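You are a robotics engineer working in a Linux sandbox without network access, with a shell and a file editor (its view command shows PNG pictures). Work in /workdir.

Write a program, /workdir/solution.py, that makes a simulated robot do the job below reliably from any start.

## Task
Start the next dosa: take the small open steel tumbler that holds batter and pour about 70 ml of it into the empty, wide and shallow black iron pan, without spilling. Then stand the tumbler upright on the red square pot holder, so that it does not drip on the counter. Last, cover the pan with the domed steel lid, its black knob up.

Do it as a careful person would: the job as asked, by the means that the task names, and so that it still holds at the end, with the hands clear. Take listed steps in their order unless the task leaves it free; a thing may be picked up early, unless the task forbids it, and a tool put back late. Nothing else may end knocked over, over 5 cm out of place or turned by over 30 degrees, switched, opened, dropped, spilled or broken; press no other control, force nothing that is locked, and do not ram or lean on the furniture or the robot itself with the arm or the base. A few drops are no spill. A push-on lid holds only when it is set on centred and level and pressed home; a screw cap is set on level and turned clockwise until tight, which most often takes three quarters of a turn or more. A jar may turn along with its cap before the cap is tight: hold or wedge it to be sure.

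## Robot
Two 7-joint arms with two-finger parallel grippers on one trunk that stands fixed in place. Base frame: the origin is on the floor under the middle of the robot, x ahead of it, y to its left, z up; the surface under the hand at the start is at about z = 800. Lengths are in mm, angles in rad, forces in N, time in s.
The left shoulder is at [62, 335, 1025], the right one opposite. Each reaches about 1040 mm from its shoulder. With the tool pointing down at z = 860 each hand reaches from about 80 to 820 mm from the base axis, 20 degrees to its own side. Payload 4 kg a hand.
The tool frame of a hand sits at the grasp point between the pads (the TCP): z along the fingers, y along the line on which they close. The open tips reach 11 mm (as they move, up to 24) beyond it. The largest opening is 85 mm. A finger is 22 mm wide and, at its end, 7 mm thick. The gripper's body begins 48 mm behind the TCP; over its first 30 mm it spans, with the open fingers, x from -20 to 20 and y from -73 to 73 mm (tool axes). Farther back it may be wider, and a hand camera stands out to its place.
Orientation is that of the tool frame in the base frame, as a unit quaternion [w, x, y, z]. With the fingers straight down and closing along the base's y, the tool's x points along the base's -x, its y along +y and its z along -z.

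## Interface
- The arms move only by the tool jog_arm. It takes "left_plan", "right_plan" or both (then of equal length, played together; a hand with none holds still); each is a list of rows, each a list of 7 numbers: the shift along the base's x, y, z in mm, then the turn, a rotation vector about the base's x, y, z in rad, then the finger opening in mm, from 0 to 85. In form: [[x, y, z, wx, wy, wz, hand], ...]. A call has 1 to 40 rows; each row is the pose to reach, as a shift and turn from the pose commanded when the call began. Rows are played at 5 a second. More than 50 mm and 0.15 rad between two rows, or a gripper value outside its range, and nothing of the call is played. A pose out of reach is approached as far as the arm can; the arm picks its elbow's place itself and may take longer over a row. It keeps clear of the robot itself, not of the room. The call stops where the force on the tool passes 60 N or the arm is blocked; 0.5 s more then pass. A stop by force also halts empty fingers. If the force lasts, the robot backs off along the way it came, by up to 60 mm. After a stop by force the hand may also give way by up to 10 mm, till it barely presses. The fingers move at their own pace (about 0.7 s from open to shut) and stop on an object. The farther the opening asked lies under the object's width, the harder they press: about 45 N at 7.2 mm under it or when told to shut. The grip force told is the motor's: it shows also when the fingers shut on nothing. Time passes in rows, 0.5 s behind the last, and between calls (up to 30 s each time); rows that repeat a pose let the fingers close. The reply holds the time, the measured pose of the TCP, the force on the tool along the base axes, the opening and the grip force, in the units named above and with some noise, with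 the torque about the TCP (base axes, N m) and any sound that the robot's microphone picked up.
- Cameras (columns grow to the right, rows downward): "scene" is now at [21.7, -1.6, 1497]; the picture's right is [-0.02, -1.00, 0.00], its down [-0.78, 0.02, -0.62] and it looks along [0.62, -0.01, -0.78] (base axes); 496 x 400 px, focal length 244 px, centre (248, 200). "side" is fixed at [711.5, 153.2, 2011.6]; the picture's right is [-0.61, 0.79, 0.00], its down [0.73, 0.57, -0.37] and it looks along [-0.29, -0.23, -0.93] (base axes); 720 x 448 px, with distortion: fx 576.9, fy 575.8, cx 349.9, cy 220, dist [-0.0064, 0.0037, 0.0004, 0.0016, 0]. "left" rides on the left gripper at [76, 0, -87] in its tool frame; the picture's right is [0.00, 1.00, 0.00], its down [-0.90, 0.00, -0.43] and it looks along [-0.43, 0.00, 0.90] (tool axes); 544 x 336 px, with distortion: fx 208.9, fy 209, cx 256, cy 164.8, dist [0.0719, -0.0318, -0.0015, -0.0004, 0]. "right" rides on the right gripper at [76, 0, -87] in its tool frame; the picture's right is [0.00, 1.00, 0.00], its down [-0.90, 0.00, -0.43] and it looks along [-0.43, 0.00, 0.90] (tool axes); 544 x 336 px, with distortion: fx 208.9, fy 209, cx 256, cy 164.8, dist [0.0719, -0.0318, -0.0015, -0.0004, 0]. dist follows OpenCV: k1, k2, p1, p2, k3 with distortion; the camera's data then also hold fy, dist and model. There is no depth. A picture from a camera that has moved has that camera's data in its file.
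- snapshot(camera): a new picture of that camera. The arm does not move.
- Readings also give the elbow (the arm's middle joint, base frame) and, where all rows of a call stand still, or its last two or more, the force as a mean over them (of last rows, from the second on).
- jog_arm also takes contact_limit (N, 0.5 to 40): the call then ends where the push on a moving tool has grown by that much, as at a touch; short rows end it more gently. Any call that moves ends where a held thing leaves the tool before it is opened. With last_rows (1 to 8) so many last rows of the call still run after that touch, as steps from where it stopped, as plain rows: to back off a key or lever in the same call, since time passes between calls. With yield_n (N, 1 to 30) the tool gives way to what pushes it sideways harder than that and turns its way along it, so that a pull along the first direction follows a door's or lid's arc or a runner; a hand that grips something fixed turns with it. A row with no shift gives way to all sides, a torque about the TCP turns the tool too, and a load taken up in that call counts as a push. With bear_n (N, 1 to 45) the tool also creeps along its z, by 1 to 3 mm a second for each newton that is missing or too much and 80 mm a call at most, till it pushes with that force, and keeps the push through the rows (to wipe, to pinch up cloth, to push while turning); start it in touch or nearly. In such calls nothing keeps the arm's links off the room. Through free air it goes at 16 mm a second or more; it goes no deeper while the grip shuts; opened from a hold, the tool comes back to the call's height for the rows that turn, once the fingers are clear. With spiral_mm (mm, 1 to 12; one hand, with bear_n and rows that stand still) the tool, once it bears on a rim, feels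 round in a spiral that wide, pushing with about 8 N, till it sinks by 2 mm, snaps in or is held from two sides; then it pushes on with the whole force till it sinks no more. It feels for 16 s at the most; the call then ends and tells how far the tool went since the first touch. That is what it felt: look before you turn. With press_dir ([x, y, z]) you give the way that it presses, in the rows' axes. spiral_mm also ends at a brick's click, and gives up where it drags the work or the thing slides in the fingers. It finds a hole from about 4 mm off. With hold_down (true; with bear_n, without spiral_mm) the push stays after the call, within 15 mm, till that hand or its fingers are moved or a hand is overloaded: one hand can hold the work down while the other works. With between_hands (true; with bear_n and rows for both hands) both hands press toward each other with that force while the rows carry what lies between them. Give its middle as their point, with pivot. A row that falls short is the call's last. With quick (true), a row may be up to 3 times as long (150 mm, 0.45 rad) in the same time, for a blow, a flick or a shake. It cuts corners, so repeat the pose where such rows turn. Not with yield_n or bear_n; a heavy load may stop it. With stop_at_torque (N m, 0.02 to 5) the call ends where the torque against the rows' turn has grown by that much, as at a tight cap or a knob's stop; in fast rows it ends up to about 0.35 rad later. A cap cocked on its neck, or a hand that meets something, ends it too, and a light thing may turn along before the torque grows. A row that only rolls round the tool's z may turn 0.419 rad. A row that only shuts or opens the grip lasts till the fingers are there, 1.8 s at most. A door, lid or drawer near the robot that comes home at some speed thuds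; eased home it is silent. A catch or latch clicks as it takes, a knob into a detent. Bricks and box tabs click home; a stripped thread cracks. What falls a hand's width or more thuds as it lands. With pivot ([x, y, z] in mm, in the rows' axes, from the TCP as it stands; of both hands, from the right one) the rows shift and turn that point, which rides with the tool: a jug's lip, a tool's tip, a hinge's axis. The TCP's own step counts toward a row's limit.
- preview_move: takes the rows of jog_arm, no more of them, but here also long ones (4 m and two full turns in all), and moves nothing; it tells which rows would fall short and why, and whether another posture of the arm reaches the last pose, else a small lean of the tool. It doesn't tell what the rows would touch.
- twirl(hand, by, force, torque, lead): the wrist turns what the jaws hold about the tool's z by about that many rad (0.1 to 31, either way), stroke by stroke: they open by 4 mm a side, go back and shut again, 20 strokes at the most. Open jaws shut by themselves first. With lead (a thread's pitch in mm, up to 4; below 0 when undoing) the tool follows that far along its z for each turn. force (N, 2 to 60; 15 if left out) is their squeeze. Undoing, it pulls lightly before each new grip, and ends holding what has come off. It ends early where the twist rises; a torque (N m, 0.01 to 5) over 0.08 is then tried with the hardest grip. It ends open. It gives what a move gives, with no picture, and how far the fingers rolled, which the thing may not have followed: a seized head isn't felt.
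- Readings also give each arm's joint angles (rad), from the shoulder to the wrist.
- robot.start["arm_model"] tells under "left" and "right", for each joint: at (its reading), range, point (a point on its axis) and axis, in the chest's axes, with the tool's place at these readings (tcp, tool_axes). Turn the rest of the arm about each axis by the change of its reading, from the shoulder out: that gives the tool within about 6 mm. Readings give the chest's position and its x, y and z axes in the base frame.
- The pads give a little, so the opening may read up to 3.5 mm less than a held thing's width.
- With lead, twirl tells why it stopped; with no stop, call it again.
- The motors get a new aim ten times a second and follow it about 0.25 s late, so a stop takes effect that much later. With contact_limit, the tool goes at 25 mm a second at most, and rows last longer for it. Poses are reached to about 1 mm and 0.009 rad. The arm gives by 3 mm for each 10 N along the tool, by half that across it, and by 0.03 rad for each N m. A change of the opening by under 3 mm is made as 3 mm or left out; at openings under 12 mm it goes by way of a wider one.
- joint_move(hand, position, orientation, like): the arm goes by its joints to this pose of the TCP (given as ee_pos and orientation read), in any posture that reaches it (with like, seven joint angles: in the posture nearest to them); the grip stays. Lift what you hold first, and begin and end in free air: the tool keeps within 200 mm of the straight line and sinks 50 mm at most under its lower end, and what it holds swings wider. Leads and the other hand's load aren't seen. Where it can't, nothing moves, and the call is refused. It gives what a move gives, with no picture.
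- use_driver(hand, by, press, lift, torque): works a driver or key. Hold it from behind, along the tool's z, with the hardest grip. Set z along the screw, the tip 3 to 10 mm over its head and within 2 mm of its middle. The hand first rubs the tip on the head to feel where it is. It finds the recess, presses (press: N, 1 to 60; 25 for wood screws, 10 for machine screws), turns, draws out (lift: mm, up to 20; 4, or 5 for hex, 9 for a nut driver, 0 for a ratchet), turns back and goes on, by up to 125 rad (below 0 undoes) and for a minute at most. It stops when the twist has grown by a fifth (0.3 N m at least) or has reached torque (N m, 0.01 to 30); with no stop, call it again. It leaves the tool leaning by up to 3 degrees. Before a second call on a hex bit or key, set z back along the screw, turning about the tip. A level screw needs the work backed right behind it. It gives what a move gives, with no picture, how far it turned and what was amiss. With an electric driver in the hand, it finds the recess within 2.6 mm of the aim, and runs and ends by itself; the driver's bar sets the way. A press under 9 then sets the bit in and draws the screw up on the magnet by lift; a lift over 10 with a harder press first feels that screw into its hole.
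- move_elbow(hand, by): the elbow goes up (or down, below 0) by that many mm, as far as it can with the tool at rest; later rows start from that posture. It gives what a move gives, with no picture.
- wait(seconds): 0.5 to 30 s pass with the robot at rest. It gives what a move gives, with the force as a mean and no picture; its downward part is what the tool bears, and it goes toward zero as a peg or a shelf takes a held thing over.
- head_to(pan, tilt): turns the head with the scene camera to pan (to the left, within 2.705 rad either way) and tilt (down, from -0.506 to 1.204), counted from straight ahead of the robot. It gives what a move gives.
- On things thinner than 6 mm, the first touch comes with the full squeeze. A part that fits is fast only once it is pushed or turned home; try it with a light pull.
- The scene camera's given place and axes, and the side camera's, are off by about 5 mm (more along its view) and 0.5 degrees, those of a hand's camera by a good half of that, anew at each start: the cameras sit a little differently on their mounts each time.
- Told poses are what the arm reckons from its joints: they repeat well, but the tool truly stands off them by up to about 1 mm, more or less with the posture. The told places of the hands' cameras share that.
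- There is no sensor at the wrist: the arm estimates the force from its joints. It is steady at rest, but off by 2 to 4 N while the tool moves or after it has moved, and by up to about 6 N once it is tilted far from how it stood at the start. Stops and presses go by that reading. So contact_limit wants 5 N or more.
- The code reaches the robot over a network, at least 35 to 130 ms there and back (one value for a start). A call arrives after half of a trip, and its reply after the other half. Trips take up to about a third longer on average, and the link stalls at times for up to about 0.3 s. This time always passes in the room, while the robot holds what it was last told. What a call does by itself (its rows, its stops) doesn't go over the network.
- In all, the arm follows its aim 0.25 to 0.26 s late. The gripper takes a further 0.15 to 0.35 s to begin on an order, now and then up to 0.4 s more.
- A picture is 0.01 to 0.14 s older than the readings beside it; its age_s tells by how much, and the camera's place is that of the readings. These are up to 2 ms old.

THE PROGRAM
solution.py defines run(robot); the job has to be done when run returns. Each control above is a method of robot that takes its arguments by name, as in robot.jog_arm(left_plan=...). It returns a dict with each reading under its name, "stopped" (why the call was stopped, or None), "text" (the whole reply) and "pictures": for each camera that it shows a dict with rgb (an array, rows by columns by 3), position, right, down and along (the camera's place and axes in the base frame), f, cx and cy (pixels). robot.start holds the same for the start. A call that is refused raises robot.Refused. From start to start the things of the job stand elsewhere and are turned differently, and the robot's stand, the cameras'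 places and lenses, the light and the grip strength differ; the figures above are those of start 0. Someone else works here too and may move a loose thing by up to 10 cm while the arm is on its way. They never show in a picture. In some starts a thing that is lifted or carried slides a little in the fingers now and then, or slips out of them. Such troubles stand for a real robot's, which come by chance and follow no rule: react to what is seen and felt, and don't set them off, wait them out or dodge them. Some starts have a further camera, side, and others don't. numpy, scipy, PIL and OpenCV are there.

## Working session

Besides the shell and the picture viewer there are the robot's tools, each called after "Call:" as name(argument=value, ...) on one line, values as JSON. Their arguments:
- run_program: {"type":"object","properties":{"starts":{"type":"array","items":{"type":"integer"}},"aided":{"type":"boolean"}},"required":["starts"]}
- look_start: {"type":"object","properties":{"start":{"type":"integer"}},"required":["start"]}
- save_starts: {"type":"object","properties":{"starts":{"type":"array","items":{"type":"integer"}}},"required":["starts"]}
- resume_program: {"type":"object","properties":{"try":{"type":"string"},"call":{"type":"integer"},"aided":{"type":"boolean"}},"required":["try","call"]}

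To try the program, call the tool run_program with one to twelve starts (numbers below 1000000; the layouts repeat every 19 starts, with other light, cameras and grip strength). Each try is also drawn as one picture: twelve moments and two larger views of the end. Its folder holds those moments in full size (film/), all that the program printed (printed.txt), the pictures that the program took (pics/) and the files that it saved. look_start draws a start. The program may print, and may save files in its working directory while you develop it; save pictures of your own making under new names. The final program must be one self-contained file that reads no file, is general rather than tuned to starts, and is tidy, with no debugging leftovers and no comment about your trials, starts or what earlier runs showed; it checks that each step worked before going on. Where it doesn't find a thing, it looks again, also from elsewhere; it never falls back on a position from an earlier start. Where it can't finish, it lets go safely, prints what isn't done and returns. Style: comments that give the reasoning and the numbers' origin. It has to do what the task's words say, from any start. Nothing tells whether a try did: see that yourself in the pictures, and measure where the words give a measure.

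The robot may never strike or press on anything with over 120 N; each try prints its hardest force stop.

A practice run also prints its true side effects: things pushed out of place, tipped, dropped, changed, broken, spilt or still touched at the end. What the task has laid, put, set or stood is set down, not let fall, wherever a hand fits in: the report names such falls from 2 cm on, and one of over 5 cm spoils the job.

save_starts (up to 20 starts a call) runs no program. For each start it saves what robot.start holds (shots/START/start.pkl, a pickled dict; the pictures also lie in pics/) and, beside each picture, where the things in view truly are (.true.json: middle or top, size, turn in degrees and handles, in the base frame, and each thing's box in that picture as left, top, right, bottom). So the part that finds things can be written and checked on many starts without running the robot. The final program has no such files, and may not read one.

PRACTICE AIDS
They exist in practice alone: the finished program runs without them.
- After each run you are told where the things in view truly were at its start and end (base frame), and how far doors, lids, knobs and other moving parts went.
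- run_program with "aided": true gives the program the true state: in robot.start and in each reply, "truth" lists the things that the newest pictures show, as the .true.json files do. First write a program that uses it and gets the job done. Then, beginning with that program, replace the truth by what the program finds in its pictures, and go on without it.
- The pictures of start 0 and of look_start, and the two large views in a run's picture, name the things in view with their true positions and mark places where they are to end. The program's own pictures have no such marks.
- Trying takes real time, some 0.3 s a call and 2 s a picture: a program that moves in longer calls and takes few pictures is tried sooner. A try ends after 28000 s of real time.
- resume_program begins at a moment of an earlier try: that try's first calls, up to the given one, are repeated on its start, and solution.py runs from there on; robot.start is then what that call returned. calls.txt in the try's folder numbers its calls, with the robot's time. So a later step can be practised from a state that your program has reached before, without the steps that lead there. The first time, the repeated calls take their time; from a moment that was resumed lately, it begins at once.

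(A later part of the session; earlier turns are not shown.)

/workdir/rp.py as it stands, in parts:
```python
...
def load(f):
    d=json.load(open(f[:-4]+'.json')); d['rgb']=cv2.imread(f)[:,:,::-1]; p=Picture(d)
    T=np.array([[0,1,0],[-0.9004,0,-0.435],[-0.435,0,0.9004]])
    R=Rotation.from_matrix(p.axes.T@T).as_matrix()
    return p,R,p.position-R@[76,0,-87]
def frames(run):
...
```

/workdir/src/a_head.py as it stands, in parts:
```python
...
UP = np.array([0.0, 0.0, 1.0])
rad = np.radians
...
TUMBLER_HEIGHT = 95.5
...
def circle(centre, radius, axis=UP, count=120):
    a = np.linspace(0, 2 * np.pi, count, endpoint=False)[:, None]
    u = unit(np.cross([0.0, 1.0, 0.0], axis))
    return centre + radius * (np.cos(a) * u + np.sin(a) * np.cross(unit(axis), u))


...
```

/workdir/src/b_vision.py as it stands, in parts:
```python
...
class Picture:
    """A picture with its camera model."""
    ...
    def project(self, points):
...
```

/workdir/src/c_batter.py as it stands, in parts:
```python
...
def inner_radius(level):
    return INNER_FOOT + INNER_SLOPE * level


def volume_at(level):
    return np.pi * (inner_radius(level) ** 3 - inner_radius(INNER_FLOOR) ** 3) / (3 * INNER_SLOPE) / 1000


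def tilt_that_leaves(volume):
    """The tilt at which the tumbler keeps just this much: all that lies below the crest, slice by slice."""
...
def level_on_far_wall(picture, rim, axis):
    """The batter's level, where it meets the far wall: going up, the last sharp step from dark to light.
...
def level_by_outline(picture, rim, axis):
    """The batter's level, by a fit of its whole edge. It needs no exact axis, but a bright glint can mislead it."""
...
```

```bash
cd /workdir; cat src/b_vision.py
```

```text
# ---------------------------------------------------------------------------------- seeing

BLACK = 12.0        # added to brightness before dividing by it, so that grain in the blacks is no edge


class Picture:
    """A picture with its camera model."""

    def __init__(self, data):
        self.rgb = np.asarray(data["rgb"], np.float32)
        self.position = np.array(data["position"], float)
        self.axes = np.array([data["right"], data["down"], data["along"]], float)
        self.matrix = np.array([[data["f"], 0, data["cx"]], [0, data.get("fy", data["f"]), data["cy"]], [0, 0, 1.0]])
        self.dist = np.array(data.get("dist", np.zeros(5)), float)

    def project(self, points):
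        c = (points - self.position) @ self.axes.T
        depth = np.maximum(c[..., 2], 1.0)
        x, y = c[..., 0] / depth, c[..., 1] / depth
        r2 = np.minimum(x * x + y * y, 3.0)     # the lens polynomial folds back outside the picture
        k1, k2, p1, p2, k3 = self.dist
        gain = 1 + r2 * (k1 + r2 * (k2 + r2 * k3))
        xd = x * gain + 2 * p1 * x * y + p2 * (r2 + 2 * x * x)
        yd = y * gain + 2 * p2 * x * y + p1 * (r2 + 2 * y * y)
        return np.stack([xd, yd], -1) * self.matrix[[0, 1], [0, 1]] + self.matrix[:2, 2]

    def shows(self, pixels, margin=2):
        height, width = self.rgb.shape[:2]
        return np.all((pixels >= margin) & (pixels <= np.array([width, height]) - 1 - margin), -1)

    def slide_to(self, points, z):
        """Moves points along their lines of sight to the height z."""
        ray = points - self.position
        return self.position + ray * ((z - self.position[2]) / ray[..., 2:])

    def sample(self, pixels):
        where = [pixels[..., 1], pixels[..., 0]]
        return np.stack([map_coordinates(self.rgb[..., c], where, order=1, mode="nearest") for c in range(3)], -1)

    def colours(self, points):
        """The colours at those of the points that are in view."""
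        pixels = self.project(points)
        return self.sample(pixels[self.shows(pixels)])

    def brightness(self, points):
        colours = self.colours(points)
        return np.median(colours.mean(-1)) if len(colours) else np.nan

    def sharpness(self, blur, cap):
        """A function that tells how strong an edge shows at points; the cap keeps glints from outweighing all else."""
        grey = cv2.GaussianBlur(np.log(self.rgb.mean(-1) + BLACK), (0, 0), blur)
        slope = np.minimum(np.hypot(*np.gradient(grey)), cap)
        return lambda points: map_coordinates(slope, np.moveaxis(self.project(points), -1, 0)[::-1], order=1)

    def from_above(self, box, z, step):
        """Redraws the plane at height z as seen from above: the image, its points and which are in view."""
        x, y = np.meshgrid(np.arange(box[0], box[1], step), np.arange(box[2], box[3], step), indexing="ij")
        points = np.stack([x, y, np.full_like(x, z)], -1)
        pixels = self.project(points)
        top = cv2.remap(self.rgb, pixels.astype(np.float32), None, cv2.INTER_LINEAR, borderMode=cv2.BORDER_REPLICATE)
        return top, points, self.shows(pixels)

    def across(self, outline, reach):
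        """Colours across a closed outline, inside first: (colours, offsets in px, pixels, outward normals)."""
        pixels = self.project(outline)
        tangent = unit(np.roll(pixels, -1, 0) - np.roll(pixels, 1, 0))
        normal = tangent[:, ::-1] * [1, -1]
        normal *= np.sign(np.sum(normal * (pixels - pixels.mean(0))))
        offsets = np.arange(-reach, reach + 0.01, 0.25)
        strip = self.sample(pixels[:, None] + normal[:, None] * offsets[:, None])
        return gaussian_filter1d(strip, 0.8, axis=0, mode="wrap"), offsets, pixels, normal


def ring_candidates(picture, box, z, radius, count=6):
    """The likeliest centres of a level ring in the box, each with the share of it that shows as an edge."""
    step = max(1.5, radius / 45)
    pad = radius + 4 * step
    top, points, seen = picture.from_above(np.add(box, [-pad, pad, -pad, pad]), z, step)
    middle = np.array([np.mean(box[:2]), np.mean(box[2:]), z])
    pixel = np.linalg.norm(middle - picture.position) / picture.matrix[0, 0] / step
    # On a log scale an edge is as strong in dim light as in bright.
    top = cv2.GaussianBlur(np.log(top + BLACK), (0, 0), max(1.0, 0.5 * pixel))
    gx, gy = np.gradient(top, axis=(0, 1))
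    # Doubling an edge's angle makes light-on-dark and dark-on-light alike. The strength is capped,
    # so that a whole faint ring beats a part of a bright one.
    edge = np.sum((gx + 1j * gy) ** 2, -1) * max(pixel, 1.0) ** 2
    edge = seen * edge / (np.abs(edge) + 0.004)
    size = int(radius / step) + 3
    kx, ky = np.mgrid[-size:size + 1, -size:size + 1]
    band = np.exp(-0.5 * (np.hypot(kx, ky) - radius / step) ** 2)
    kernel = band / band.sum() * np.exp(2j * np.arctan2(ky, kx))
    score = sum(cv2.filter2D(part(edge).astype(np.float32), -1, part(kernel).astype(np.float32))
                for part in (np.real, np.imag))
    inside = (np.abs(points[..., 0] - middle[0]) <= (box[1] - box[0]) / 2) \
        & (np.abs(points[..., 1] - middle[1]) <= (box[3] - box[2]) / 2)
    peak = inside & (score == maximum_filter(score, int(radius / step / 2))) & (score > 0.05)
    order = np.argsort(-score[peak])[:count]
    return list(zip(points[peak][order], score[peak][order]))


def edge_points(picture, outline, reach):
    """The strongest edge across each point of an outline: (pixels, normals, strength relative to the brightness)."""
    strip, offsets, pixels, normal = picture.across(outline, reach + 1)
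    slope = 4 * np.sqrt(np.mean(gaussian_filter1d(strip, 2, axis=1, order=1) ** 2, -1))
    best = 4 + np.argmax((slope * np.exp(-0.5 * (offsets / reach) ** 2))[:, 4:-4], 1)
    before, peak, after = (slope[np.arange(len(best)), best + k] for k in (-1, 0, 1))
    fine = np.clip(0.5 * (before - after) / np.minimum(before - 2 * peak + after, -1e-6), -1, 1)
    strength = peak / (strip.mean((1, 2)) + BLACK) * picture.shows(pixels, reach)
    return pixels + normal * (offsets[best] + 0.25 * fine)[:, None], normal, strength


def fit_ring(picture, centre, radius, axis=UP, lean_doubt=1e-4, with_knob=False):
    """Refines a ring of known size: its centre, its axis and the share of it that fits an edge.

    The edges decide. Where they leave it open, the height is held to 3 mm and the axis to lean_doubt.
    The lid's knob may join in; its rounded edge is less sure than a rim, so it gets few points.
    """
    sideways = circle(0, 1, axis, 4)[:2] * lean_doubt

    def outlines(p):
        middle, lean = centre + p[:3], unit(axis + p[3:] @ sideways)
        knob = [circle(middle + KNOB_HEIGHT * lean, KNOB_RADIUS, lean, 16)] if with_knob else []
        return [circle(middle, radius, lean)] + knob

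    def misses(p):
        return np.sum((picture.project(np.vstack(outlines(p))) - edges) * normal, 1)

    p = np.zeros(5)
    for reach in (4.0, 2.5, 1.5):
        edges, normal, strength = map(np.concatenate, zip(*(edge_points(picture, line, reach) for line in outlines(p))))
        weight = np.clip(strength / 0.04, 0, 1)
        p = least_squares(lambda p: np.append(weight * misses(p), [0.1, 0.3, 0.3] * p[2:]), p,
                          loss="cauchy", f_scale=0.35).x
    return centre + p[:3], unit(axis + p[3:] @ sideways), np.mean((np.abs(misses(p)) < 0.7) & (strength > 0.02))


def find_ring(picture, box, z, radius, least, looks_right):
    """The centre of the best-fitting ring in the box that looks right, or None."""
    # A camera may sit 5 mm off its told place. From close by that changes a ring's size too much for one search.
    heights = (z, z - 5, z + 5) if picture.position[2] - z < 6 * radius else (z,)
    fits = [fit_ring(picture, centre, radius) for height in heights
            for centre, score in ring_candidates(picture, box, height, radius) if score > 0.6 * least]
    # A ring of another size fits too, but at a wrong distance. A true one is off by less than 4.5 % of that.
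    fits = [(share, centre) for centre, _, share in fits if share > least
            and abs(centre[2] - z) < max(12, 0.045 * np.linalg.norm(centre - picture.position)) and looks_right(centre)]
    return max(fits, key=lambda fit: fit[0])[1] if fits else None


def find_tumbler(picture, box, stand=COUNTER_Z):
    """The centre of the tumbler's rim: a ring with bare, light steel inside."""
    def looks_right(centre):
        inside = picture.colours(circle(centre, 0.8 * TUMBLER_RIM))
        red, _, blue = np.median(inside, 0)
        return np.percentile(inside.mean(-1), 25) > 40 and 0.7 < red / max(blue, 1) < 1.9
    return find_ring(picture, box, stand + TUMBLER_HEIGHT, TUMBLER_RIM, 0.6, looks_right)


def find_lid(picture, box, stand=COUNTER_Z):
    """The centre of the lid's rim: a ring that is bright from its skirt up, with a dark knob over its middle."""
    def looks_right(centre):
        knob = picture.brightness(circle(centre + KNOB_HEIGHT * UP, 0.4 * KNOB_RADIUS))
        return all(knob < 0.6 * picture.brightness(circle(centre + height * UP, share * LID_RIM))
                   for share, height in ((0.965, 0), (0.6, 25)))
    return find_ring(picture, box, stand + LID_RIM_HEIGHT, LID_RIM, 0.4, looks_right)


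def likeliest_knobs(picture, places, axis=UP):
    """The places, sorted by how much of an edge the outline of the lid's knob would follow there."""
    scores = picture.sharpness(1.0, 0.2)(places[:, None] + circle(0, KNOB_RADIUS, axis, 60)).mean(1)
    return places[np.argsort(-scores)]


def find_lid_by_knob(picture, box, stand):
    """Where the lid's rim would be if it hung level under its knob: a dark spot with bright steel all round.

    However askew the lid lies on the pan, its knob stays within 3 mm of the same height.
    """
    _, places, _ = picture.from_above(box, stand + LID_RIM_HEIGHT + KNOB_HEIGHT, 1.5)
    knob = likeliest_knobs(picture, places.reshape(-1, 3))[0]
    steel = picture.colours(circle(knob, 1.5 * KNOB_RADIUS)).mean(-1)
    if len(steel) and picture.brightness(circle(knob, 0.5 * KNOB_RADIUS)) < 0.6 * np.percentile(steel, 15):
        return knob - KNOB_HEIGHT * UP
    return None


def find_pan(picture, box):
    """The centre of the pan's rim: by the pale disc of batter in it, if there is one, else by the rim itself."""
    def wall(centre):
        return picture.brightness(circle(centre - 5 * UP, PAN_RIM - 7))

    rise = (PAN_RIM_Z - DOSA_Z) * UP
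    dosa = find_ring(picture, box, DOSA_Z, DOSA_RADIUS, 0.5,
                     lambda centre: wall(centre + rise) < 0.4 * picture.brightness(circle(centre, 0.8 * DOSA_RADIUS)))
    if dosa is not None:
        return dosa + rise
    # The pan's wall is black all round, unlike that of the plate beside it.
    return find_ring(picture, box, PAN_RIM_Z, PAN_RIM, 0.3, lambda centre: wall(centre) < 0.55 * picture.rgb.mean())


def find_holder(picture, box):
    """The middle of the pot holder's top: a red patch of its size, even if something stands before or on it."""
    step = 3.0
    top, points, seen = picture.from_above(np.add(box, [-110, 110, -110, 110]), HOLDER_TOP - 3, step)
    red = seen & (top[..., 0] > 60) & (top[..., 0] > 1.8 * top[..., 1]) & (top[..., 0] > 1.8 * top[..., 2])
    # An opening of 27 mm takes out the holder's loop and the red tongs.
    red = cv2.morphologyEx(red.astype(np.uint8), cv2.MORPH_OPEN, cv2.getStructuringElement(cv2.MORPH_ELLIPSE, (9, 9)))
    count, labels = cv2.connectedComponents(red)
    found = []
    for label in range(1, count):
        patch = points[labels == label][:, :2].astype(np.float32)
        middle, sides, _ = cv2.minAreaRect(patch)
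        if len(patch) * step ** 2 > 0.5 * HOLDER_SIDE ** 2 and np.all(np.abs(np.subtract(sides, HOLDER_SIDE)) < 22):
            found.append((len(patch), np.array([*middle, HOLDER_TOP])))
    return max(found, key=lambda patch: patch[0])[1] if found else None


def refit_held(picture, radius, last, guesses, with_knob=False):
    """The best fit from the guesses, each as (rim, axis), unless the last known pose fits nearly as well."""
    stayed, *slid = (fit_ring(picture, rim, radius, axis, 0.03, with_knob) for rim, axis in [last, *guesses])
    best = max(slid, key=lambda fit: fit[2])
    return best if best[2] > stayed[2] + 0.07 else stayed


def find_held_tumbler(picture, rim, axis, grasp_point, pads):
    """Refits the held tumbler that was last at rim and axis, as (rim, axis, share that fits).

    Between two pads it can only pivot about their line and slide in their plane; being tapered, up as well as down.
    """
    up, ahead = np.mgrid[-30:36:1.5, -12:12:1.5].reshape(2, -1, 1)
    slides = up * axis + ahead * unit(np.cross(pads, axis))
    sharpness = picture.sharpness(1.0, 0.06)
    guesses = []
    for angle in rad(np.arange(-24, 25, 3)):
        swing = turn(pads * angle)
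        rims = grasp_point + swing @ (rim - grasp_point) + slides
        scores = sharpness(rims[:, None] + circle(0, TUMBLER_RIM, swing @ axis, 60)).mean(1)
        guesses.append((scores.max(), rims[scores.argmax()], swing @ axis))
    guesses.sort(key=lambda guess: -guess[0])
    rim, lean, share = refit_held(picture, TUMBLER_RIM, (rim, axis), [guess[1:] for guess in guesses[:3]])
    return rim, unit(lean - pads * (pads @ (lean - axis))), share


def find_held_lid(picture, rim, axis, _, pads):
    """The same for the lid. Its knob slides only a little, but may roll any way, so the knob is found first."""
    forward = unit(np.cross(pads, axis))
    up, ahead = np.mgrid[-16:4:1.0, -4:5:1.0].reshape(2, -1, 1)
    knobs = rim + KNOB_HEIGHT * axis + up * np.cross(forward, pads) + ahead * forward
    pivot, roll = rad(np.mgrid[-24:25:1.5, -24:25:1.5]).reshape(2, -1, 1)
    swings = turn(pivot * pads + roll * forward)
    rims = circle(-KNOB_HEIGHT * axis, LID_RIM, axis, 60) @ swings.transpose(0, 2, 1)
    sharpness = picture.sharpness(1.0, 0.06)
    guesses = []
    for knob in likeliest_knobs(picture, knobs, axis)[:3]:
        lean = swings[sharpness(knob + rims).mean(1).argmax()] @ axis
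        guesses.append((knob - KNOB_HEIGHT * lean, lean))
    return refit_held(picture, LID_RIM, (rim, axis), guesses, with_knob=True)
```

Call:
resume_program(try="025_start101", call=84)

```text
start 101: the program ran to its end; ended at 157 s after 7 calls; force stops 0; side effects: none; picture: runs/026_start101/film.png
truly, at the start (base frame, mm): steel tumbler middle [354.0, -15.0, 848.0], turned -4.0 degrees; iron dosa pan middle [829.0, -79.0, 954.0], turned -101.0 degrees; pot holder middle [329.0, 291.0, 806.0], turned 2.0 degrees; steel pan lid middle [348.0, -304.0, 832.0], turned -8.0 degrees; right burner knob middle [638.0, -74.0, 881.0], turned to 0.0 degrees (shut 0.0, open 170.0); middle burner knob middle [638.0, 157.0, 881.0], turned to 0.0 degrees (shut 0.0, open 170.0); tongs middle [565.0, -375.0, 815.0], turned -87.0 degrees; dinner plate middle [699.0, 128.0, 922.0], turned -90.0 degrees; oil spoon middle [615.0, -300.0, 807.0], turned 82.0 degrees; ragi dosa middle [701.0, 131.0, 916.0], its own corners [[670.0, 221.0, 917.0], [607.0, 120.0, 911.0], [711.0, 37.0, 914.0], [795.0, 132.0, 916.0]], 100% lying open
truly, at the end (base frame, mm): steel tumbler middle [320.0, 276.0, 858.0], turned -18.0 degrees; iron dosa pan middle [829.0, -79.0, 954.0], turned -101.0 degrees; pot holder middle [329.0, 290.0, 806.0], turned 2.0 degrees; steel pan lid middle [348.0, -304.0, 832.0], turned -8.0 degrees; middle burner knob middle [638.0, 157.0, 881.0], turned to 0.0 degrees (shut 0.0, open 170.0); left burner knob middle [638.0, 383.0, 881.0], turned to 0.0 degrees (shut 0.0, open 170.0); dinner plate middle [699.0, 128.0, 922.0], turned -90.0 degrees; ragi dosa middle [701.0, 131.0, 916.0], its own corners [[670.0, 221.0, 917.0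], [607.0, 120.0, 911.0], [711.0, 37.0, 914.0], [795.0, 132.0, 916.0]], 100% lying open
truly, parts that move: right burner knob turns from 0 (shut) to 170 (open) degrees: 0 at the start, 0 to 0 on the way, 0 at the end; middle burner knob turns from 0 (shut) to 170 (open) degrees: 0 at the start, 0 to 0 on the way, 0 at the end; left pot cupboard door turns from 0 (shut) to 108 (open) degrees: 0 at the start, 0 to 0 on the way, 0 at the end; left burner knob turns from 0 (shut) to 170 (open) degrees: 0 at the start, 0 to 0 on the way, 0 at the end
left in the tumbler ['37/25', '38/30', '35/25']
```

Call:
resume_program(try="025_start102", call=84)

```text
start 102: the program ran to its end; ended at 160 s after 7 calls; force stops 0; side effects: none; picture: runs/027_start102/film.png
truly, at the start (base frame, mm): steel tumbler middle [333.0, 92.0, 848.0], turned -1.0 degrees; iron dosa pan middle [779.0, -129.0, 954.0], turned -101.0 degrees; pot holder middle [426.0, 302.0, 806.0], turned -88.0 degrees; steel pan lid middle [335.0, -320.0, 832.0], turned -95.0 degrees; dinner plate middle [649.0, 78.0, 922.0], turned -90.0 degrees; ragi dosa middle [651.0, 81.0, 916.0], its own corners [[620.0, 171.0, 917.0], [557.0, 70.0, 911.0], [661.0, -13.0, 914.0], [745.0, 82.0, 916.0]], 100% lying open; right burner knob middle [588.0, -124.0, 881.0], turned to 0.0 degrees (shut 0.0, open 170.0); left burner knob middle [588.0, 333.0, 881.0], turned to 0.0 degrees (shut 0.0, open 170.0)
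truly, at the end (base frame, mm): steel tumbler middle [417.0, 296.0, 859.0], turned -42.0 degrees; iron dosa pan middle [779.0, -129.0, 954.0], turned -101.0 degrees; pot holder middle [426.0, 302.0, 806.0], turned -88.0 degrees; steel pan lid middle [335.0, -320.0, 832.0], turned -95.0 degrees; left burner knob middle [588.0, 333.0, 881.0], turned to 0.0 degrees (shut 0.0, open 170.0); middle burner knob middle [588.0, 107.0, 881.0], turned to 0.0 degrees (shut 0.0, open 170.0); ragi dosa middle [651.0, 81.0, 916.0], its own corners [[620.0, 171.0, 917.0], [557.0, 70.0, 911.0], [661.0, -13.0, 914.0], [745.0, 82.0, 916.0]], 100% lying open; dinner plate middle [649.0, 78.0, 922.0], turned -90.0 degrees; low pan support middle [778.0, 337.0, 925.0], turned -43.0 degrees; burner head middle [778.0, 337.0, 913.0], turned -90.0 degrees; drip tray middle [778.0, 337.0, 905.0], turned -70.0 degrees; steel batter pot middle [590.0, 615.0, 864.0], turned -90.0 degrees
truly, parts that move: right burner knob turns from 0 (shut) to 170 (open) degrees: 0 at the start, 0 to 0 on the way, 0 at the end; left burner knob turns from 0 (shut) to 170 (open) degrees: 0 at the start, 0 to 0 on the way, 0 at the end; middle burner knob turns from 0 (shut) to 170 (open) degrees: 0 at the start, 0 to 0 on the way, 0 at the end
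left in the tumbler ['-4/8', '12/26', '22/11']
```

Call:
resume_program(try="025_start108", call=100)

```text
start 108: the program ran to its end; ended at 189 s after 7 calls; force stops 0; side effects: none; picture: runs/028_start108/film.png
truly, at the start (base frame, mm): steel tumbler middle [280.0, 201.0, 848.0], turned -127.0 degrees; iron dosa pan middle [779.0, -79.0, 954.0], turned -101.0 degrees; pot holder middle [361.0, 373.0, 806.0], turned -4.0 degrees; steel pan lid middle [321.0, -197.0, 832.0], turned 16.0 degrees; right burner knob middle [588.0, -74.0, 881.0], turned to 0.0 degrees (shut 0.0, open 170.0); dinner plate middle [649.0, 128.0, 922.0], turned -90.0 degrees; ragi dosa middle [651.0, 131.0, 916.0], its own corners [[620.0, 221.0, 917.0], [557.0, 120.0, 911.0], [661.0, 37.0, 914.0], [745.0, 132.0, 916.0]], 100% lying open; left burner knob middle [588.0, 383.0, 881.0], turned to 0.0 degrees (shut 0.0, open 170.0)
truly, at the end (base frame, mm): steel tumbler middle [361.0, 360.0, 858.0], turned -165.0 degrees; iron dosa pan middle [779.0, -79.0, 954.0], turned -101.0 degrees; pot holder middle [361.0, 373.0, 806.0], turned -4.0 degrees; steel pan lid middle [321.0, -197.0, 832.0], turned 16.0 degrees; left burner knob middle [588.0, 383.0, 881.0], turned to 0.0 degrees (shut 0.0, open 170.0); ragi dosa middle [651.0, 131.0, 916.0], its own corners [[620.0, 221.0, 917.0], [557.0, 120.0, 911.0], [661.0, 37.0, 914.0], [745.0, 132.0, 916.0]], 100% lying open; dinner plate middle [649.0, 128.0, 922.0], turned -90.0 degrees; steel batter pot middle [590.0, 665.0, 864.0], turned -90.0 degrees; low pan support middle [778.0, 387.0, 925.0], turned -43.0 degrees; burner head middle [778.0, 387.0, 913.0], turned -90.0 degrees; drip tray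 middle [778.0, 387.0, 905.0], turned -70.0 degrees
truly, parts that move: right burner knob turns from 0 (shut) to 170 (open) degrees: 0 at the start, 0 to 0 on the way, 0 at the end; left burner knob turns from 0 (shut) to 170 (open) degrees: 0 at the start, 0 to 0 on the way, 0 at the end; middle burner knob turns from 0 (shut) to 170 (open) degrees: 0 at the start, 0 to 0 on the way, 0 at the end
left in the tumbler ['67/51', '66/35', '65/50']
```

```bash
cd /workdir; python3 rp.py runs/025_start*; ls runs; cat src/z_dev.py
```

```text
025_start100 | 021 h1 99 | 034 h20 97/98 | tilt 74.2 | 058 h19 37/38 | tilt 77.4 | 082 h19 29/29
025_start101 | 021 h1 99 | 034 h33 96/100 | tilt 74.1 | 058 h33 31/26 | tilt 77.2 | 082 h43 4/4
025_start102 | 022 h1 95 | 034 h23 95/98 | tilt 75.5 | 059 h34 32/48 | tilt 79.2 | 083 h40 19/43
025_start103 | 022 h1 112 | 034 h30 110/114 | tilt 70.5 | 059 h30 50/54 | tilt 73.2 | 083 h30 40/43
025_start104 | 021 h1 94 | 034 h31 93/96 | tilt 75.8 | 058 h31 28/33 | tilt 78.5 | 082 h31 20/28
025_start105 | 021 h1 104 | 034 h25 100/101 | tilt 73.4 | 058 h25 39/40 | tilt 75.9 | 082 h25 30/33
025_start106 | 021 h1 107 | 034 h28 113/107 | tilt 72.0 | 058 h28 43/49 | tilt 74.8 | 077 h28 34/40
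025_start107 | 022 h1 130 | 034 h25 142/130 | tilt 66.1 | 059 h25 68/68 | tilt 68.1 | 083 h25 60/60
025_start108 | 022 h1 131 | 035 h26 144/132 | tilt 65.6 | 057 h28 83/82 | tilt 67.9 | 079 h33 68/77 | tilt 70.2 | 102 h37 57/42
025_start109 | 021 h1 115 | 034 h23 111/114 | tilt 69.9 | 059 h23 52/53 | tilt 72.6 | 083 h23 43/44
002_start0
003_start0
004_start0
005_start1
005_start15
007_start2
008_start3
008_start4
008_start5
008_start6
008_start7
008_start8
009_start5
010_start10
010_start11
010_start9
011_start9
012_start9
013_start12
013_start13
013_start14
013_start16
013_start9
014_start14
015_start14
015_start17
015_start18
015_start19
015_start20
016_start14
017_start14
017_start18
017_start21
017_start22
017_start23
017_start24
018_start25
018_start26
018_start27
018_start28
018_start29
018_start30
018_start31
018_start32
018_start33
018_start34
018_start35
018_start36
019_start23
020_start32
021_start34
022_start37
022_start47
023_start47
024_start14
025_start100
025_start101
025_start102
025_start103
025_start104
025_start105
025_start106
025_start107
025_start108
025_start109
026_start101
027_start102
028_start108


# ---- development harness
import pickle, inspect, sys
np.set_printoptions(precision=1, suppress=True, linewidth=200)
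_truth = {}
_notes = []
class _Spy:
    def __init__(s, robot): s._r = robot; s.start = s.last = robot.start; s.Refused = robot.Refused; s.n = 0; s._t(robot.start)
    def _t(s, r):
        for t in r.get("truth", []):
            old = _truth.get(t["name"])
            if t["name"] in ("steel tumbler", "steel pan lid", "iron dosa pan", "pot holder") and old and np.linalg.norm(np.subtract(old["centre"], t["centre"])) > 3:
                h = {"steel tumbler": "right", "steel pan lid": "left"}.get(t["name"])
                if not h or s.last[h + "_finger_gap"] > 80: print("MOVED #%d" % s.n, t["name"], old["centre"], t["centre"])
            _truth[t["name"]] = t
    def __getattr__(s, name):
        def call(**kw):
            r = getattr(s._r, name)(**kw); s.n += 1; s._t(r)
            who = [f.function for f in inspect.stack()[1:9] if not f.function.startswith("<")]
            if name == "snapshot":
                tag = "-".join([w for w in who if w not in ("look", "look_at", "head_view", "head_views", "hand_views", "search", "search_worktop", "confirm")][:2])
                pickle.dump(dict(r, last={k: v for k, v in s.last.items() if k not in ("pictures", "text")}), open("snap_%03d_%s_%s.pkl" % (s.n, kw["camera"], tag), "wb"))
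                for n in ("steel tumbler", "steel pan lid"):
                    for t in r.get("truth", []):
                        h = "right" if "tumb" in n else "left"
                        if t["name"] == n and s.last[h + "_finger_gap"] < 80:
                            w, x, y, z = s.last[h + "_orientation"]
                            print("   #%d true in hand" % s.n, Rotation.from_quat([x, y, z, w]).as_matrix().T @ (np.array(t["centre"]) - s.last[h + "_ee_pos"]), "tilt", t["tilt"])
            else:
                s.last = r
                h = kw.get("hand") or ("left" if "left_plan" in kw else "right" if "right_plan" in kw else None)
                extra = [l for l in r["text"].split("\n") if "reach" in l or "sound" in l or "heard" in l]
                if h:
                    print("   #%d t%.0f %s %s" % (s.n, r["time_s"], h[0], "/".join(who[1:5])), np.round(r[h + "_ee_pos"]).astype(int), "q", np.array(r[h + "_joint angles"]), "ez %.0f gap %.1f" % (r[h + "_elbow"][2], r[h + "_finger_gap"]), r["stopped"] or "", extra or "")
                if extra or r["stopped"] and "contact_limit" not in kw: print("EVENT #%d" % s.n, (r["stopped"] or "")[:150], str(extra)[:200])
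            return r
        return call
def _logged(find, name, z):
    def f(picture, box, *a, **k):
        c = find(picture, box, *a, **k)
        t = _truth.get(name)
        if t:
            t = np.array([*t["centre"][:2], t["foot_top_z"][z > 0] + (2 if z == 0 else -0.5)])
            print("   find", name, None if c is None else c - t)
            if USE_TRUTH: return t
        else: print("   find", name, c)
        return c
    return f
find_tumbler = TUMBLER.find = _logged(find_tumbler, "steel tumbler", 1)
find_lid = LID.find = _logged(find_lid, "steel pan lid", 0)
ASKEW_LID.find = _logged(find_lid_by_knob, "steel pan lid", 0)
find_pan = _logged(find_pan, "iron dosa pan", 1)
find_holder = _logged(find_holder, "pot holder", 1)
_check = Hand.check_load
def check_load(self):
    try: return _check(self)
    finally:
        if self.load: print("   held", self.rim, np.degrees([np.arctan2(-self.axis[2], self.axis[0]) - self.load.pitch, self.axis[1]]), "share %.2f" % _share[0], "rim z %.1f" % self.load_rim()[2])
Hand.check_load = check_load
_share = [0]; _held = refit_held
def refit_held(*a, **k):
    r = _held(*a, **k); _share[0] = r[2]; return r
for _n in ("level_on_far_wall", "level_by_outline"):
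    def _w(f, n):
        def g(*a):
            r = f(*a); print("   %s %.1f ml" % (n, volume_at(r))); return r
        return g
    globals()[_n] = _w(globals()[_n], _n)
_pour = Spout.pour
def _p(s, b, t): print("   pour", np.degrees([b, t])); return _pour(s, b, t)
Spout.pour = _p
_lower = Hand.lower
def _l(s, d):
    z = s.position[2]; r = _lower(s, d); print("   lower %.1f went %.1f" % (d, z - s.position[2]), r); return r
Hand.lower = _l
_fit = fit_ring
def fit_ring(picture, centre, radius, *a, **k):
    r = _fit(picture, centre, radius, *a, **k)
    if sys._getframe(1).f_code.co_name == "lid_sits": print("   lid lean %.1f share %.2f" % (np.degrees(np.arccos(r[1][2])), r[2]), "true", [(np.subtract(_truth[n]["centre"], _truth["iron dosa pan"]["centre"]), _truth[n]["tilt"]) for n in _truth if n == "steel pan lid"])
    return r
_run = run
def run(robot):
    import sys
    out = sys.stdout
    sys.stdout = open("log.txt", "w", buffering=1)
    try: _run(_Spy(robot))
    finally: sys.stdout = out
    print("".join(l for l in open("log.txt") if l[:5] in ("MOVED", "EVENT", "Tryin", "Stopp", "Done:", "Poure", "Gripp", "The l", "The r"))[-500:])
```

```bash
cd /workdir; cat v.py tilep.py; cat > t28.py <<'EOF'
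from rp import *
tiles=[]
for run in ['runs/025_start100','runs/025_start101','runs/025_start102','runs/025_start108']:
    row=[]
    for f,kind,p,c,a,h in frames(run):
        if kind!='read': continue
        px=p.project(c); x,y=px.astype(int)
        im=cv2.imread(f)
        im=cv2.copyMakeBorder(im,100,100,100,100,0)
        crop=im[y+100-75:y+100+75,x+100-75:x+100+75]
        crop=cv2.resize(crop,None,fx=2.6,fy=2.6,interpolation=cv2.INTER_CUBIC)
        R=load(f)[1]; ax=R.T@a
        cv2.putText(crop,'%s %s h%.0f piv%.1f lean%.1f'%(run[-3:],f.split('/')[-1][:3],h,np.degrees(np.arctan2(-ax[2],ax[0]))-25,np.degrees(np.arccos(a[2]))),(4,16),0,0.5,(0,255,255),1)
        row.append(crop)
    while len(row)<4: row.append(np.zeros_like(row[0]))
    tiles.append(np.hstack(row))
cv2.imwrite('viz/reads.png',np.vstack(tiles))
EOF
python3 t28.py
```

```text
import glob, json, pickle, sys
exec(open('src/a_head.py').read()+open('src/b_vision.py').read())
np.set_printoptions(precision=1,suppress=True,linewidth=220)
def start(s):
    d=pickle.load(open(f'shots/{s}/start.pkl','rb')); th={}
    for f in glob.glob(f'shots/{s}/pics/*.true.json'):
        for t in json.load(open(f))['things']: th[t['name']]=np.array(t['centre'])
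    return d,th
def snap(f):
    r=pickle.load(open(f,'rb')); p=Picture(list(r['pictures'].values())[0])
    return p,{t['name']:t for t in r.get('truth',[])}
import sys, cv2, numpy as np, pickle, glob
# tilep.py out cols scale crop globs
out=sys.argv[1]; cols=int(sys.argv[2]); sc=float(sys.argv[3]); c=sys.argv[4]; ims=[]
for f in sys.argv[5:]:
    r=pickle.load(open(f,'rb')); im=list(r['pictures'].values())[0]['rgb'][:,:,::-1].copy()
    if c!='-': x0,y0,x1,y1=map(int,c.split(',')); im=im[y0:y1,x0:x1]
    im=cv2.resize(im,None,fx=sc,fy=sc,interpolation=cv2.INTER_CUBIC if sc>=1 else cv2.INTER_AREA)
    cv2.putText(im,f.split('/')[-1][5:-4],(4,14),0,0.45,(0,255,255),1); ims.append(im)
h=max(i.shape[0] for i in ims); w=max(i.shape[1] for i in ims); rows=(len(ims)+cols-1)//cols
M=np.zeros((rows*h,cols*w,3),np.uint8)
for k,i in enumerate(ims): M[k//cols*h:k//cols*h+i.shape[0],k%cols*w:k%cols*w+i.shape[1]]=i
cv2.imwrite(out,M)
```

View /workdir/viz/reads.png

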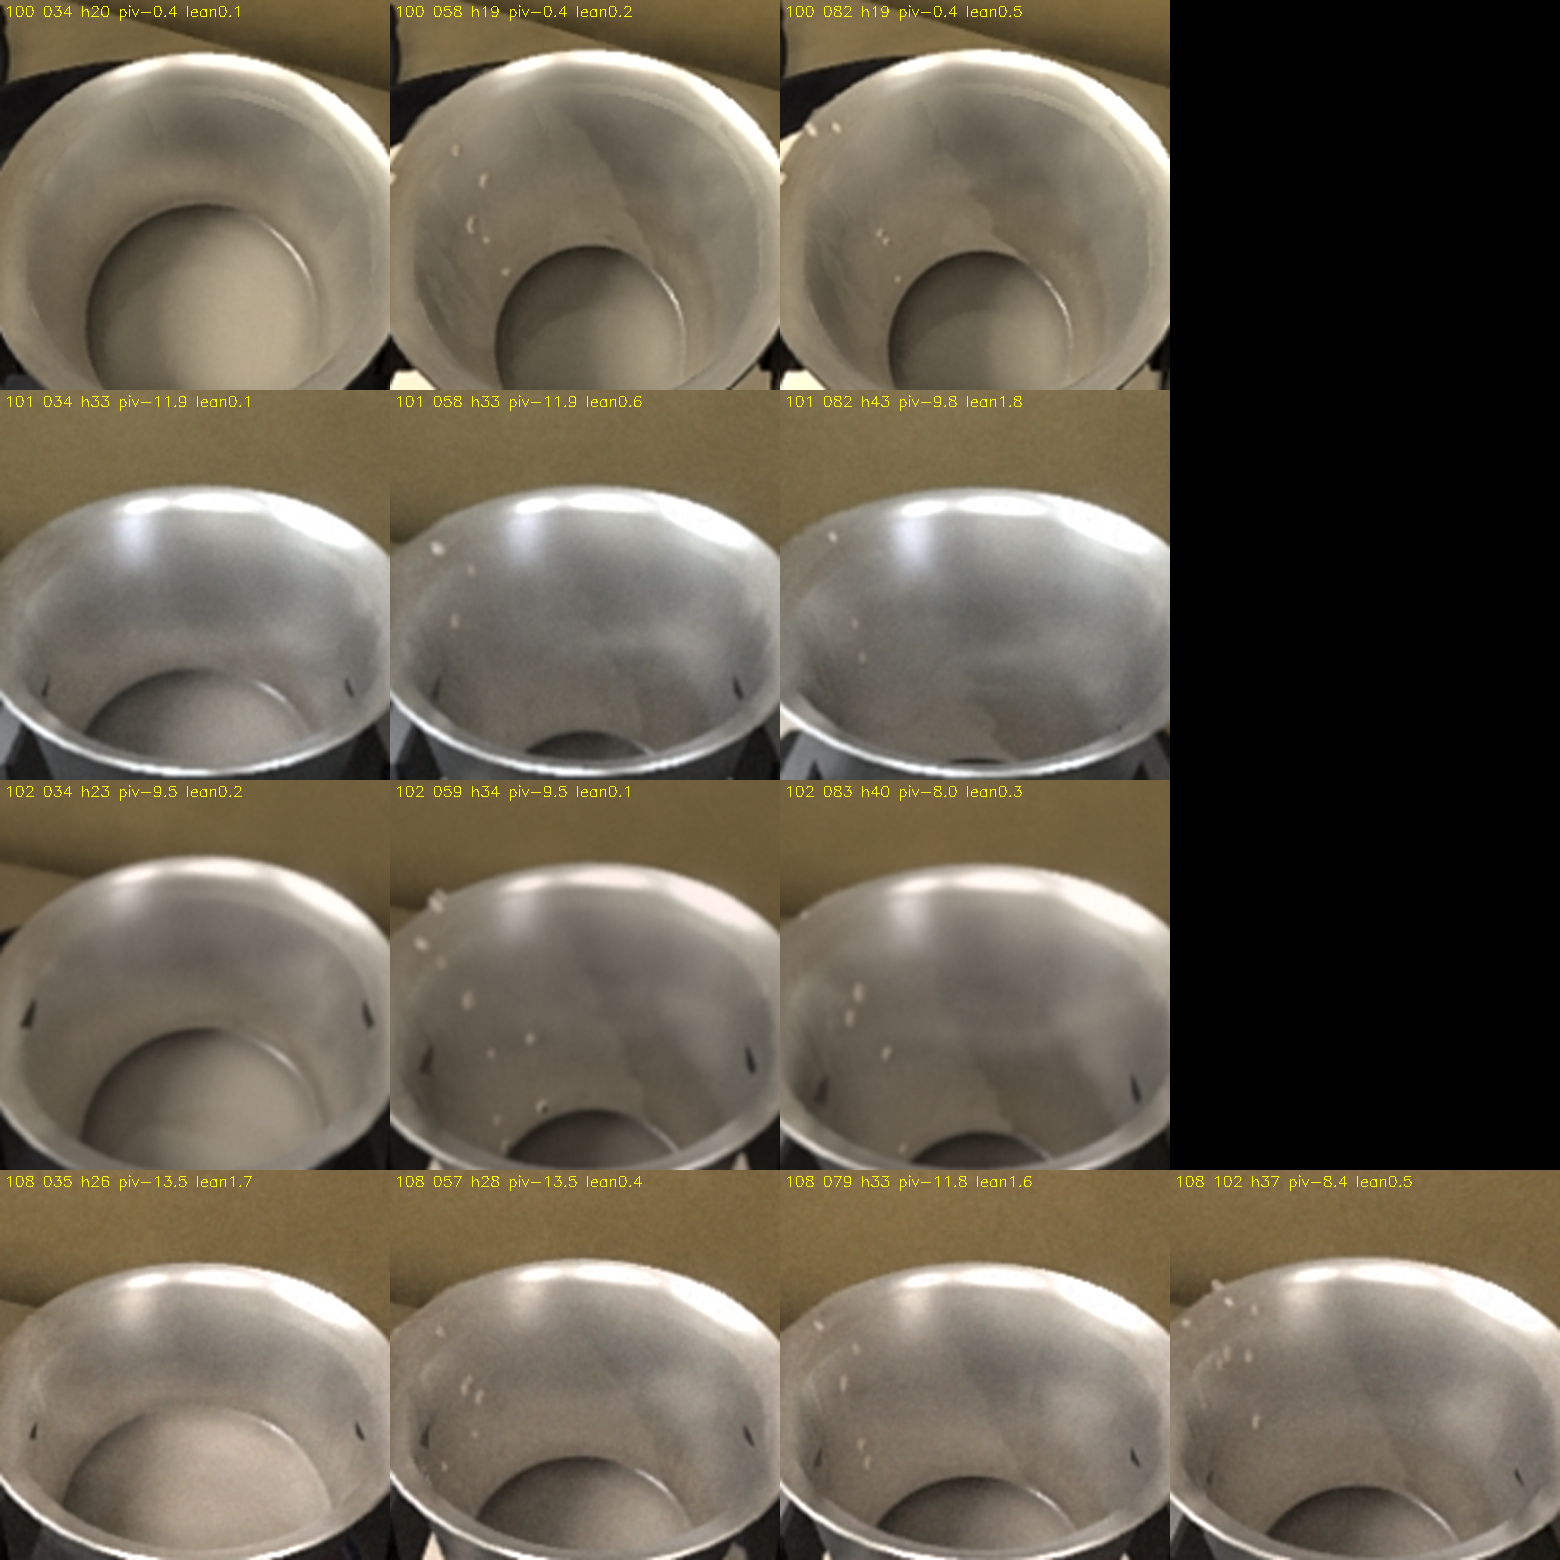

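```bash
cd /workdir; cat > t29.py <<'EOF'
from rp import *
for run in sorted(glob.glob('runs/025_start*')):
    s=run[-3:]+':'; last=None
    for f,kind,p,c,a,h in frames(run):
        R,P=load(f)[1:]; ax=R.T@a; rim=R.T@(c-P)
        piv=np.degrees(np.arctan2(-ax[2],ax[0]))-25; hh=rim@ax
        cur=np.array([piv,hh])
        if last is None or np.abs(cur-last).max()>1.4:
            s+=' [%s %s t%.0f piv%.1f h%.1f]'%(f.split('/')[-1][:3],kind,np.degrees(np.arccos(a[2])),piv,hh); last=cur
    print(s)
EOF
python3 t29.py; cat runs/025_start101/calls.txt | head -90 | awk '{printf "%s | ", $0} END {print ""}' | cut -c1-2500
```

```text
100: [021 grasp t0 piv-0.4 h19.2]
101: [021 grasp t0 piv-0.3 h21.5] [024 tilt t12 piv-11.9 h14.0] [026 tilt t0 piv-11.9 h26.7] [034 read t0 piv-11.9 h32.6] [070 tilt t77 piv-11.9 h35.9] [082 read t2 piv-9.8 h43.0] [093 tilt t0 piv-9.8 h46.8]
102: [022 grasp t0 piv-0.3 h28.1] [024 tilt t9 piv-9.5 h23.3] [038 tilt t54 piv-9.5 h28.6] [059 read t0 piv-9.5 h33.9] [063 tilt t69 piv-9.5 h40.3] [071 tilt t78 piv-8.0 h40.0] [094 tilt t0 piv-8.0 h45.1]
103: [022 grasp t0 piv-0.4 h29.6]
104: [021 grasp t0 piv-0.4 h31.2]
105: [021 grasp t0 piv-0.3 h25.2]
106: [021 grasp t0 piv-0.3 h20.8] [026 tilt t3 piv-3.0 h22.3] [034 read t5 piv-5.1 h28.0]
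107: [022 grasp t0 piv-0.3 h25.1]
108: [022 grasp t0 piv-0.1 h24.9] [024 tilt t11 piv-11.9 h17.1] [027 tilt t0 piv-11.9 h20.4] [035 read t2 piv-13.5 h26.4] [039 tilt t45 piv-13.5 h27.9] [079 read t2 piv-11.8 h32.9] [086 tilt t66 piv-8.4 h37.3]
109: [021 grasp t0 piv-0.2 h22.4]
1 7.9 s joint_move | 2 16.3 s joint_move | 3 17.5 s head_to | 4 17.6 s snapshot | 5 18.0 s snapshot | 6 23.6 s joint_move | 7 31.2 s joint_move | 8 31.3 s snapshot | 9 34.4 s jog_arm | 10 34.5 s snapshot | 11 36.0 s jog_arm | 12 36.1 s snapshot | 13 38.8 s jog_arm | 14 38.8 s snapshot | 15 41.0 s jog_arm | 16 41.1 s snapshot | 17 45.2 s jog_arm | 18 45.3 s snapshot | 19 49.5 s jog_arm | 20 49.6 s snapshot | 21 52.6 s jog_arm | 22 52.7 s snapshot | 23 56.9 s jog_arm | 24 58.1 s jog_arm | 25 61.6 s wait | 26 61.7 s snapshot | 27 62.9 s jog_arm | 28 67.1 s jog_arm | 29 67.2 s snapshot | 30 68.4 s jog_arm | 31 76.5 s jog_arm | 32 76.6 s snapshot | 33 77.8 s jog_arm | 34 77.9 s snapshot | 35 79.1 s jog_arm | 36 79.1 s snapshot | 37 80.3 s jog_arm | 38 80.4 s snapshot | 39 81.6 s jog_arm | 40 81.7 s snapshot | 41 82.8 s jog_arm | 42 82.9 s snapshot | 43 84.1 s jog_arm | 44 89.7 s jog_arm | 45 93.3 s wait | 46 93.3 s snapshot | 47 94.5 s jog_arm | 48 99.8 s jog_arm | 49 99.8 s snapshot | 50 101.0 s jog_arm | 51 104.6 s jog_arm | 52 104.7 s snapshot | 53 105.9 s jog_arm | 54 105.9 s snapshot | 55 107.1 s jog_arm | 56 107.2 s snapshot | 57 108.4 s jog_arm | 58 108.5 s snapshot | 59 109.7 s jog_arm | 60 109.8 s snapshot | 61 110.9 s jog_arm | 62 111.0 s snapshot | 63 112.2 s jog_arm | 64 118.0 s jog_arm | 65 121.6 s wait | 66 121.6 s snapshot | 67 122.9 s jog_arm | 68 124.3 s jog_arm | 69 124.4 s snapshot | 70 125.6 s head_to | 71 125.7 s snapshot | 72 133.1 s jog_arm | 73 133.2 s snapshot | 74 135.4 s jog_arm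 | 75 135.5 s snapshot | 76 135.6 s snapshot | 77 137.0 s jog_arm | 78 142.4 s jog_arm | 79 142.5 s snapshot | 80 144.2 s jog_arm | 81 146.2 s jog_arm | 82 147.4 s jog_arm | 83 150.0 s jog_arm | 84 150.1 s snapshot | 85 152.0 s jog_arm | 86 157.2 s joint_move | 87 162.8 s joint_move | 88 163.9 s head_to | 89 164.0 s snapshot | 90 169.9 s joint_move | 
```

```bash
cd /workdir; for r in runs/017_start* runs/018_start*; do echo -n "${r:5}: "; grep -h "true in hand" $r/log.txt 2>/dev/null | head -24 | awk '{$1=$1};1' | sed 's/true in hand//' | python3 -c "
import sys,re
last=None;o=''
for l in sys.stdin:
    v=[float(x) for x in re.findall(r'-?\d+\.?\d*',l)]
    if last is None or max(abs(a-b) for a,b in zip(v[1:4],last[1:4]))>1.8: o+=' #%d(%.0f %.0f %.0f t%.0f)'%tuple(v[:5]); last=v
print(o)"; done
```

```text
017_start14:  #16(-17 -1 17 t0) #32(-14 -2 16 t71) #46(-17 -2 16 t1) #52(-15 -2 15 t74) #64(-18 -2 17 t0) #71(-11 -2 15 t2)
017_start18:  #16(-18 0 14 t1) #26(-16 0 14 t2)
017_start21:  #16(-17 -0 15 t0)
017_start22:  #16(-19 -1 13 t0) #18(-28 -0 10 t11) #20(-24 -0 10 t0) #73(-19 -1 9 t1)
017_start23:  #16(-19 0 11 t0) #26(-15 1 10 t2) #58(-13 0 9 t74) #66(-15 0 10 t1)
017_start24:  #16(-18 0 14 t0)
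018_start25:  #16(-18 -0 13 t0)
018_start26:  #16(-20 -0 10 t0)
018_start27:  #16(-18 -1 12 t0) #18(-28 0 7 t12) #73(-18 -1 6 t1)
018_start28:  #16(-16 -0 18 t0)
018_start29:  #16(-20 1 10 t0)
018_start30:  #16(-19 -0 10 t0) #73(-16 0 11 t2)
018_start31:  #16(-17 0 16 t0) #51(-4 -1 15 t60) #66(-2 0 14 t1) #73(4 -0 12 t2)
018_start32:  #16(-17 -0 16 t0)
018_start33:  #16(-18 -0 13 t1)
018_start34:  #16(-19 1 12 t0) #18(-13 1 12 t4) #20(-2 2 10 t4) #33(9 0 9 t4) #40(14 0 8 t4) #62(-18 -0 14 t1) #66(-12 2 12 t2) #70(-6 0 11 t5) #84(-1 1 10 t2) #106(-19 -0 14 t1) #110(-17 1 13 t1)
018_start35:  #16(-18 -1 14 t0) #18(-14 -0 11 t3) #20(-9 0 11 t3) #29(-4 -1 11 t49) #46(2 -0 10 t1) #81(-19 1 14 t1) #83(-13 0 13 t1)
018_start36:  #16(-16 0 17 t0)
```

```bash
cd /workdir; cat > t30.py <<'EOF'
from rp import *
def level_of(v): 
    L=np.arange(0,95,.25); return np.interp(v,volume_at(L),L)
def share(p,rim,axis,v):
    l=level_of(v); edge=circle(rim+(l-TUMBLER_HEIGHT)*axis,inner_radius(l)); th=rim-8*axis
    return np.mean(np.linalg.norm(p.slide_to(edge,th[2])-th,axis=1)<31)
def model(t):
    V=np.arange(1,200,.5); T=np.degrees(tilt_that_leaves(V)); return np.interp(-t,-T,V)
rows=[]
for run in sorted(glob.glob('runs/025_start*')):
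    top=0
    for f,kind,p,c,a,h in frames(run):
        if kind=='tilt': top=max(top,np.degrees(np.arccos(a[2]))); continue
        fw,ol=volume_at(level_on_far_wall(p,c,a)),volume_at(level_by_outline(p,c,a))
        if kind=='grasp': e=fw; print(run[-3:],'grasp %.0f/%.0f share %.2f'%(fw,ol,share(p,c,a,e))); continue
        if top>20: e=model(top)
        top=0
        rows.append((share(p,c,a,e),run[-3:],h,e,fw-e,ol-e))
for r in sorted(rows): print('%.2f %s h%.0f exp %.0f  fw %+.0f ol %+.0f'%r)
# share by geometry
class P:
    def __init__(s,pos): s.position=pos
    slide_to=Picture.slide_to
for piv in (0,-6,-12):
  for v in (20,30,60):
    pi=rad(25+piv); cam=np.array([-(87*np.cos(pi)-76*np.sin(pi)),0,76*np.cos(pi)+87*np.sin(pi)])
    print('piv',piv,'vol',v,[(h,round(share(P(cam),np.array([4,0,h]),UP,v),2)) for h in (20,26,32,38,44,50,56)])
EOF
python3 t30.py
```

```text
100 grasp 99/86 share 0.66
101 grasp 99/86 share 0.64
102 grasp 95/91 share 0.62
103 grasp 112/100 share 0.65
104 grasp 94/93 share 0.63
105 grasp 104/102 share 0.65
106 grasp 107/108 share 0.65
107 grasp 130/129 share 0.65
108 grasp 131/141 share 0.66
109 grasp 115/115 share 0.66
0.14 101 h43 exp 28  fw -24 ol -24
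0.29 101 h33 exp 39  fw -8 ol -13
0.30 102 h40 exp 22  fw -3 ol +21
0.35 102 h34 exp 34  fw -2 ol +14
0.36 108 h33 exp 62  fw +6 ol +15
0.38 108 h37 exp 53  fw +4 ol -11
0.40 108 h28 exp 71  fw +12 ol +11
0.42 101 h33 exp 99  fw -3 ol +1
0.45 106 h28 exp 36  fw -2 ol +4
0.46 106 h28 exp 46  fw -3 ol +3
0.50 108 h26 exp 131  fw +13 ol +0
0.52 102 h23 exp 95  fw +0 ol +3
0.55 106 h28 exp 107  fw +6 ol +0
0.57 104 h31 exp 33  fw -5 ol -0
0.57 104 h31 exp 24  fw -4 ol +4
0.60 105 h25 exp 32  fw -2 ol +0
0.61 103 h30 exp 42  fw -1 ol +1
0.61 103 h30 exp 51  fw -1 ol +3
0.61 105 h25 exp 41  fw -2 ol -1
0.62 100 h19 exp 28  fw +1 ol +1
0.62 100 h19 exp 38  fw -1 ol -1
0.62 104 h31 exp 94  fw -1 ol +3
0.62 107 h25 exp 61  fw -2 ol -1
0.62 107 h25 exp 69  fw -1 ol -2
0.62 109 h23 exp 44  fw -1 ol -0
0.62 109 h23 exp 54  fw -2 ol -0
0.64 103 h30 exp 112  fw -1 ol +2
0.64 105 h25 exp 104  fw -3 ol -2
0.65 107 h25 exp 130  fw +12 ol -0
0.66 100 h20 exp 99  fw -2 ol -1
0.66 109 h23 exp 115  fw -3 ol -0
piv 0 vol 20 [(20, np.float64(0.61)), (26, np.float64(0.59)), (32, np.float64(0.57)), (38, np.float64(0.56)), (44, np.float64(0.54)), (50, np.float64(0.52)), (56, np.float64(0.49))]
piv 0 vol 30 [(20, np.float64(0.61)), (26, np.float64(0.61)), (32, np.float64(0.59)), (38, np.float64(0.57)), (44, np.float64(0.56)), (50, np.float64(0.54)), (56, np.float64(0.51))]
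piv 0 vol 60 [(20, np.float64(0.64)), (26, np.float64(0.62)), (32, np.float64(0.61)), (38, np.float64(0.59)), (44, np.float64(0.59)), (50, np.float64(0.57)), (56, np.float64(0.54))]
piv -6 vol 20 [(20, np.float64(0.48)), (26, np.float64(0.46)), (32, np.float64(0.44)), (38, np.float64(0.41)), (44, np.float64(0.38)), (50, np.float64(0.34)), (56, np.float64(0.29))]
piv -6 vol 30 [(20, np.float64(0.49)), (26, np.float64(0.48)), (32, np.float64(0.46)), (38, np.float64(0.42)), (44, np.float64(0.39)), (50, np.float64(0.36)), (56, np.float64(0.32))]
piv -6 vol 60 [(20, np.float64(0.52)), (26, np.float64(0.51)), (32, np.float64(0.49)), (38, np.float64(0.48)), (44, np.float64(0.46)), (50, np.float64(0.42)), (56, np.float64(0.39))]
piv -12 vol 20 [(20, np.float64(0.36)), (26, np.float64(0.32)), (32, np.float64(0.28)), (38, np.float64(0.22)), (44, np.float64(0.14)), (50, np.float64(0.0)), (56, np.float64(0.0))]
piv -12 vol 30 [(20, np.float64(0.38)), (26, np.float64(0.34)), (32, np.float64(0.31)), (38, np.float64(0.26)), (44, np.float64(0.21)), (50, np.float64(0.09)), (56, np.float64(0.0))]
piv -12 vol 60 [(20, np.float64(0.42)), (26, np.float64(0.41)), (32, np.float64(0.39)), (38, np.float64(0.36)), (44, np.float64(0.31)), (50, np.float64(0.26)), (56, np.float64(0.18))]
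```

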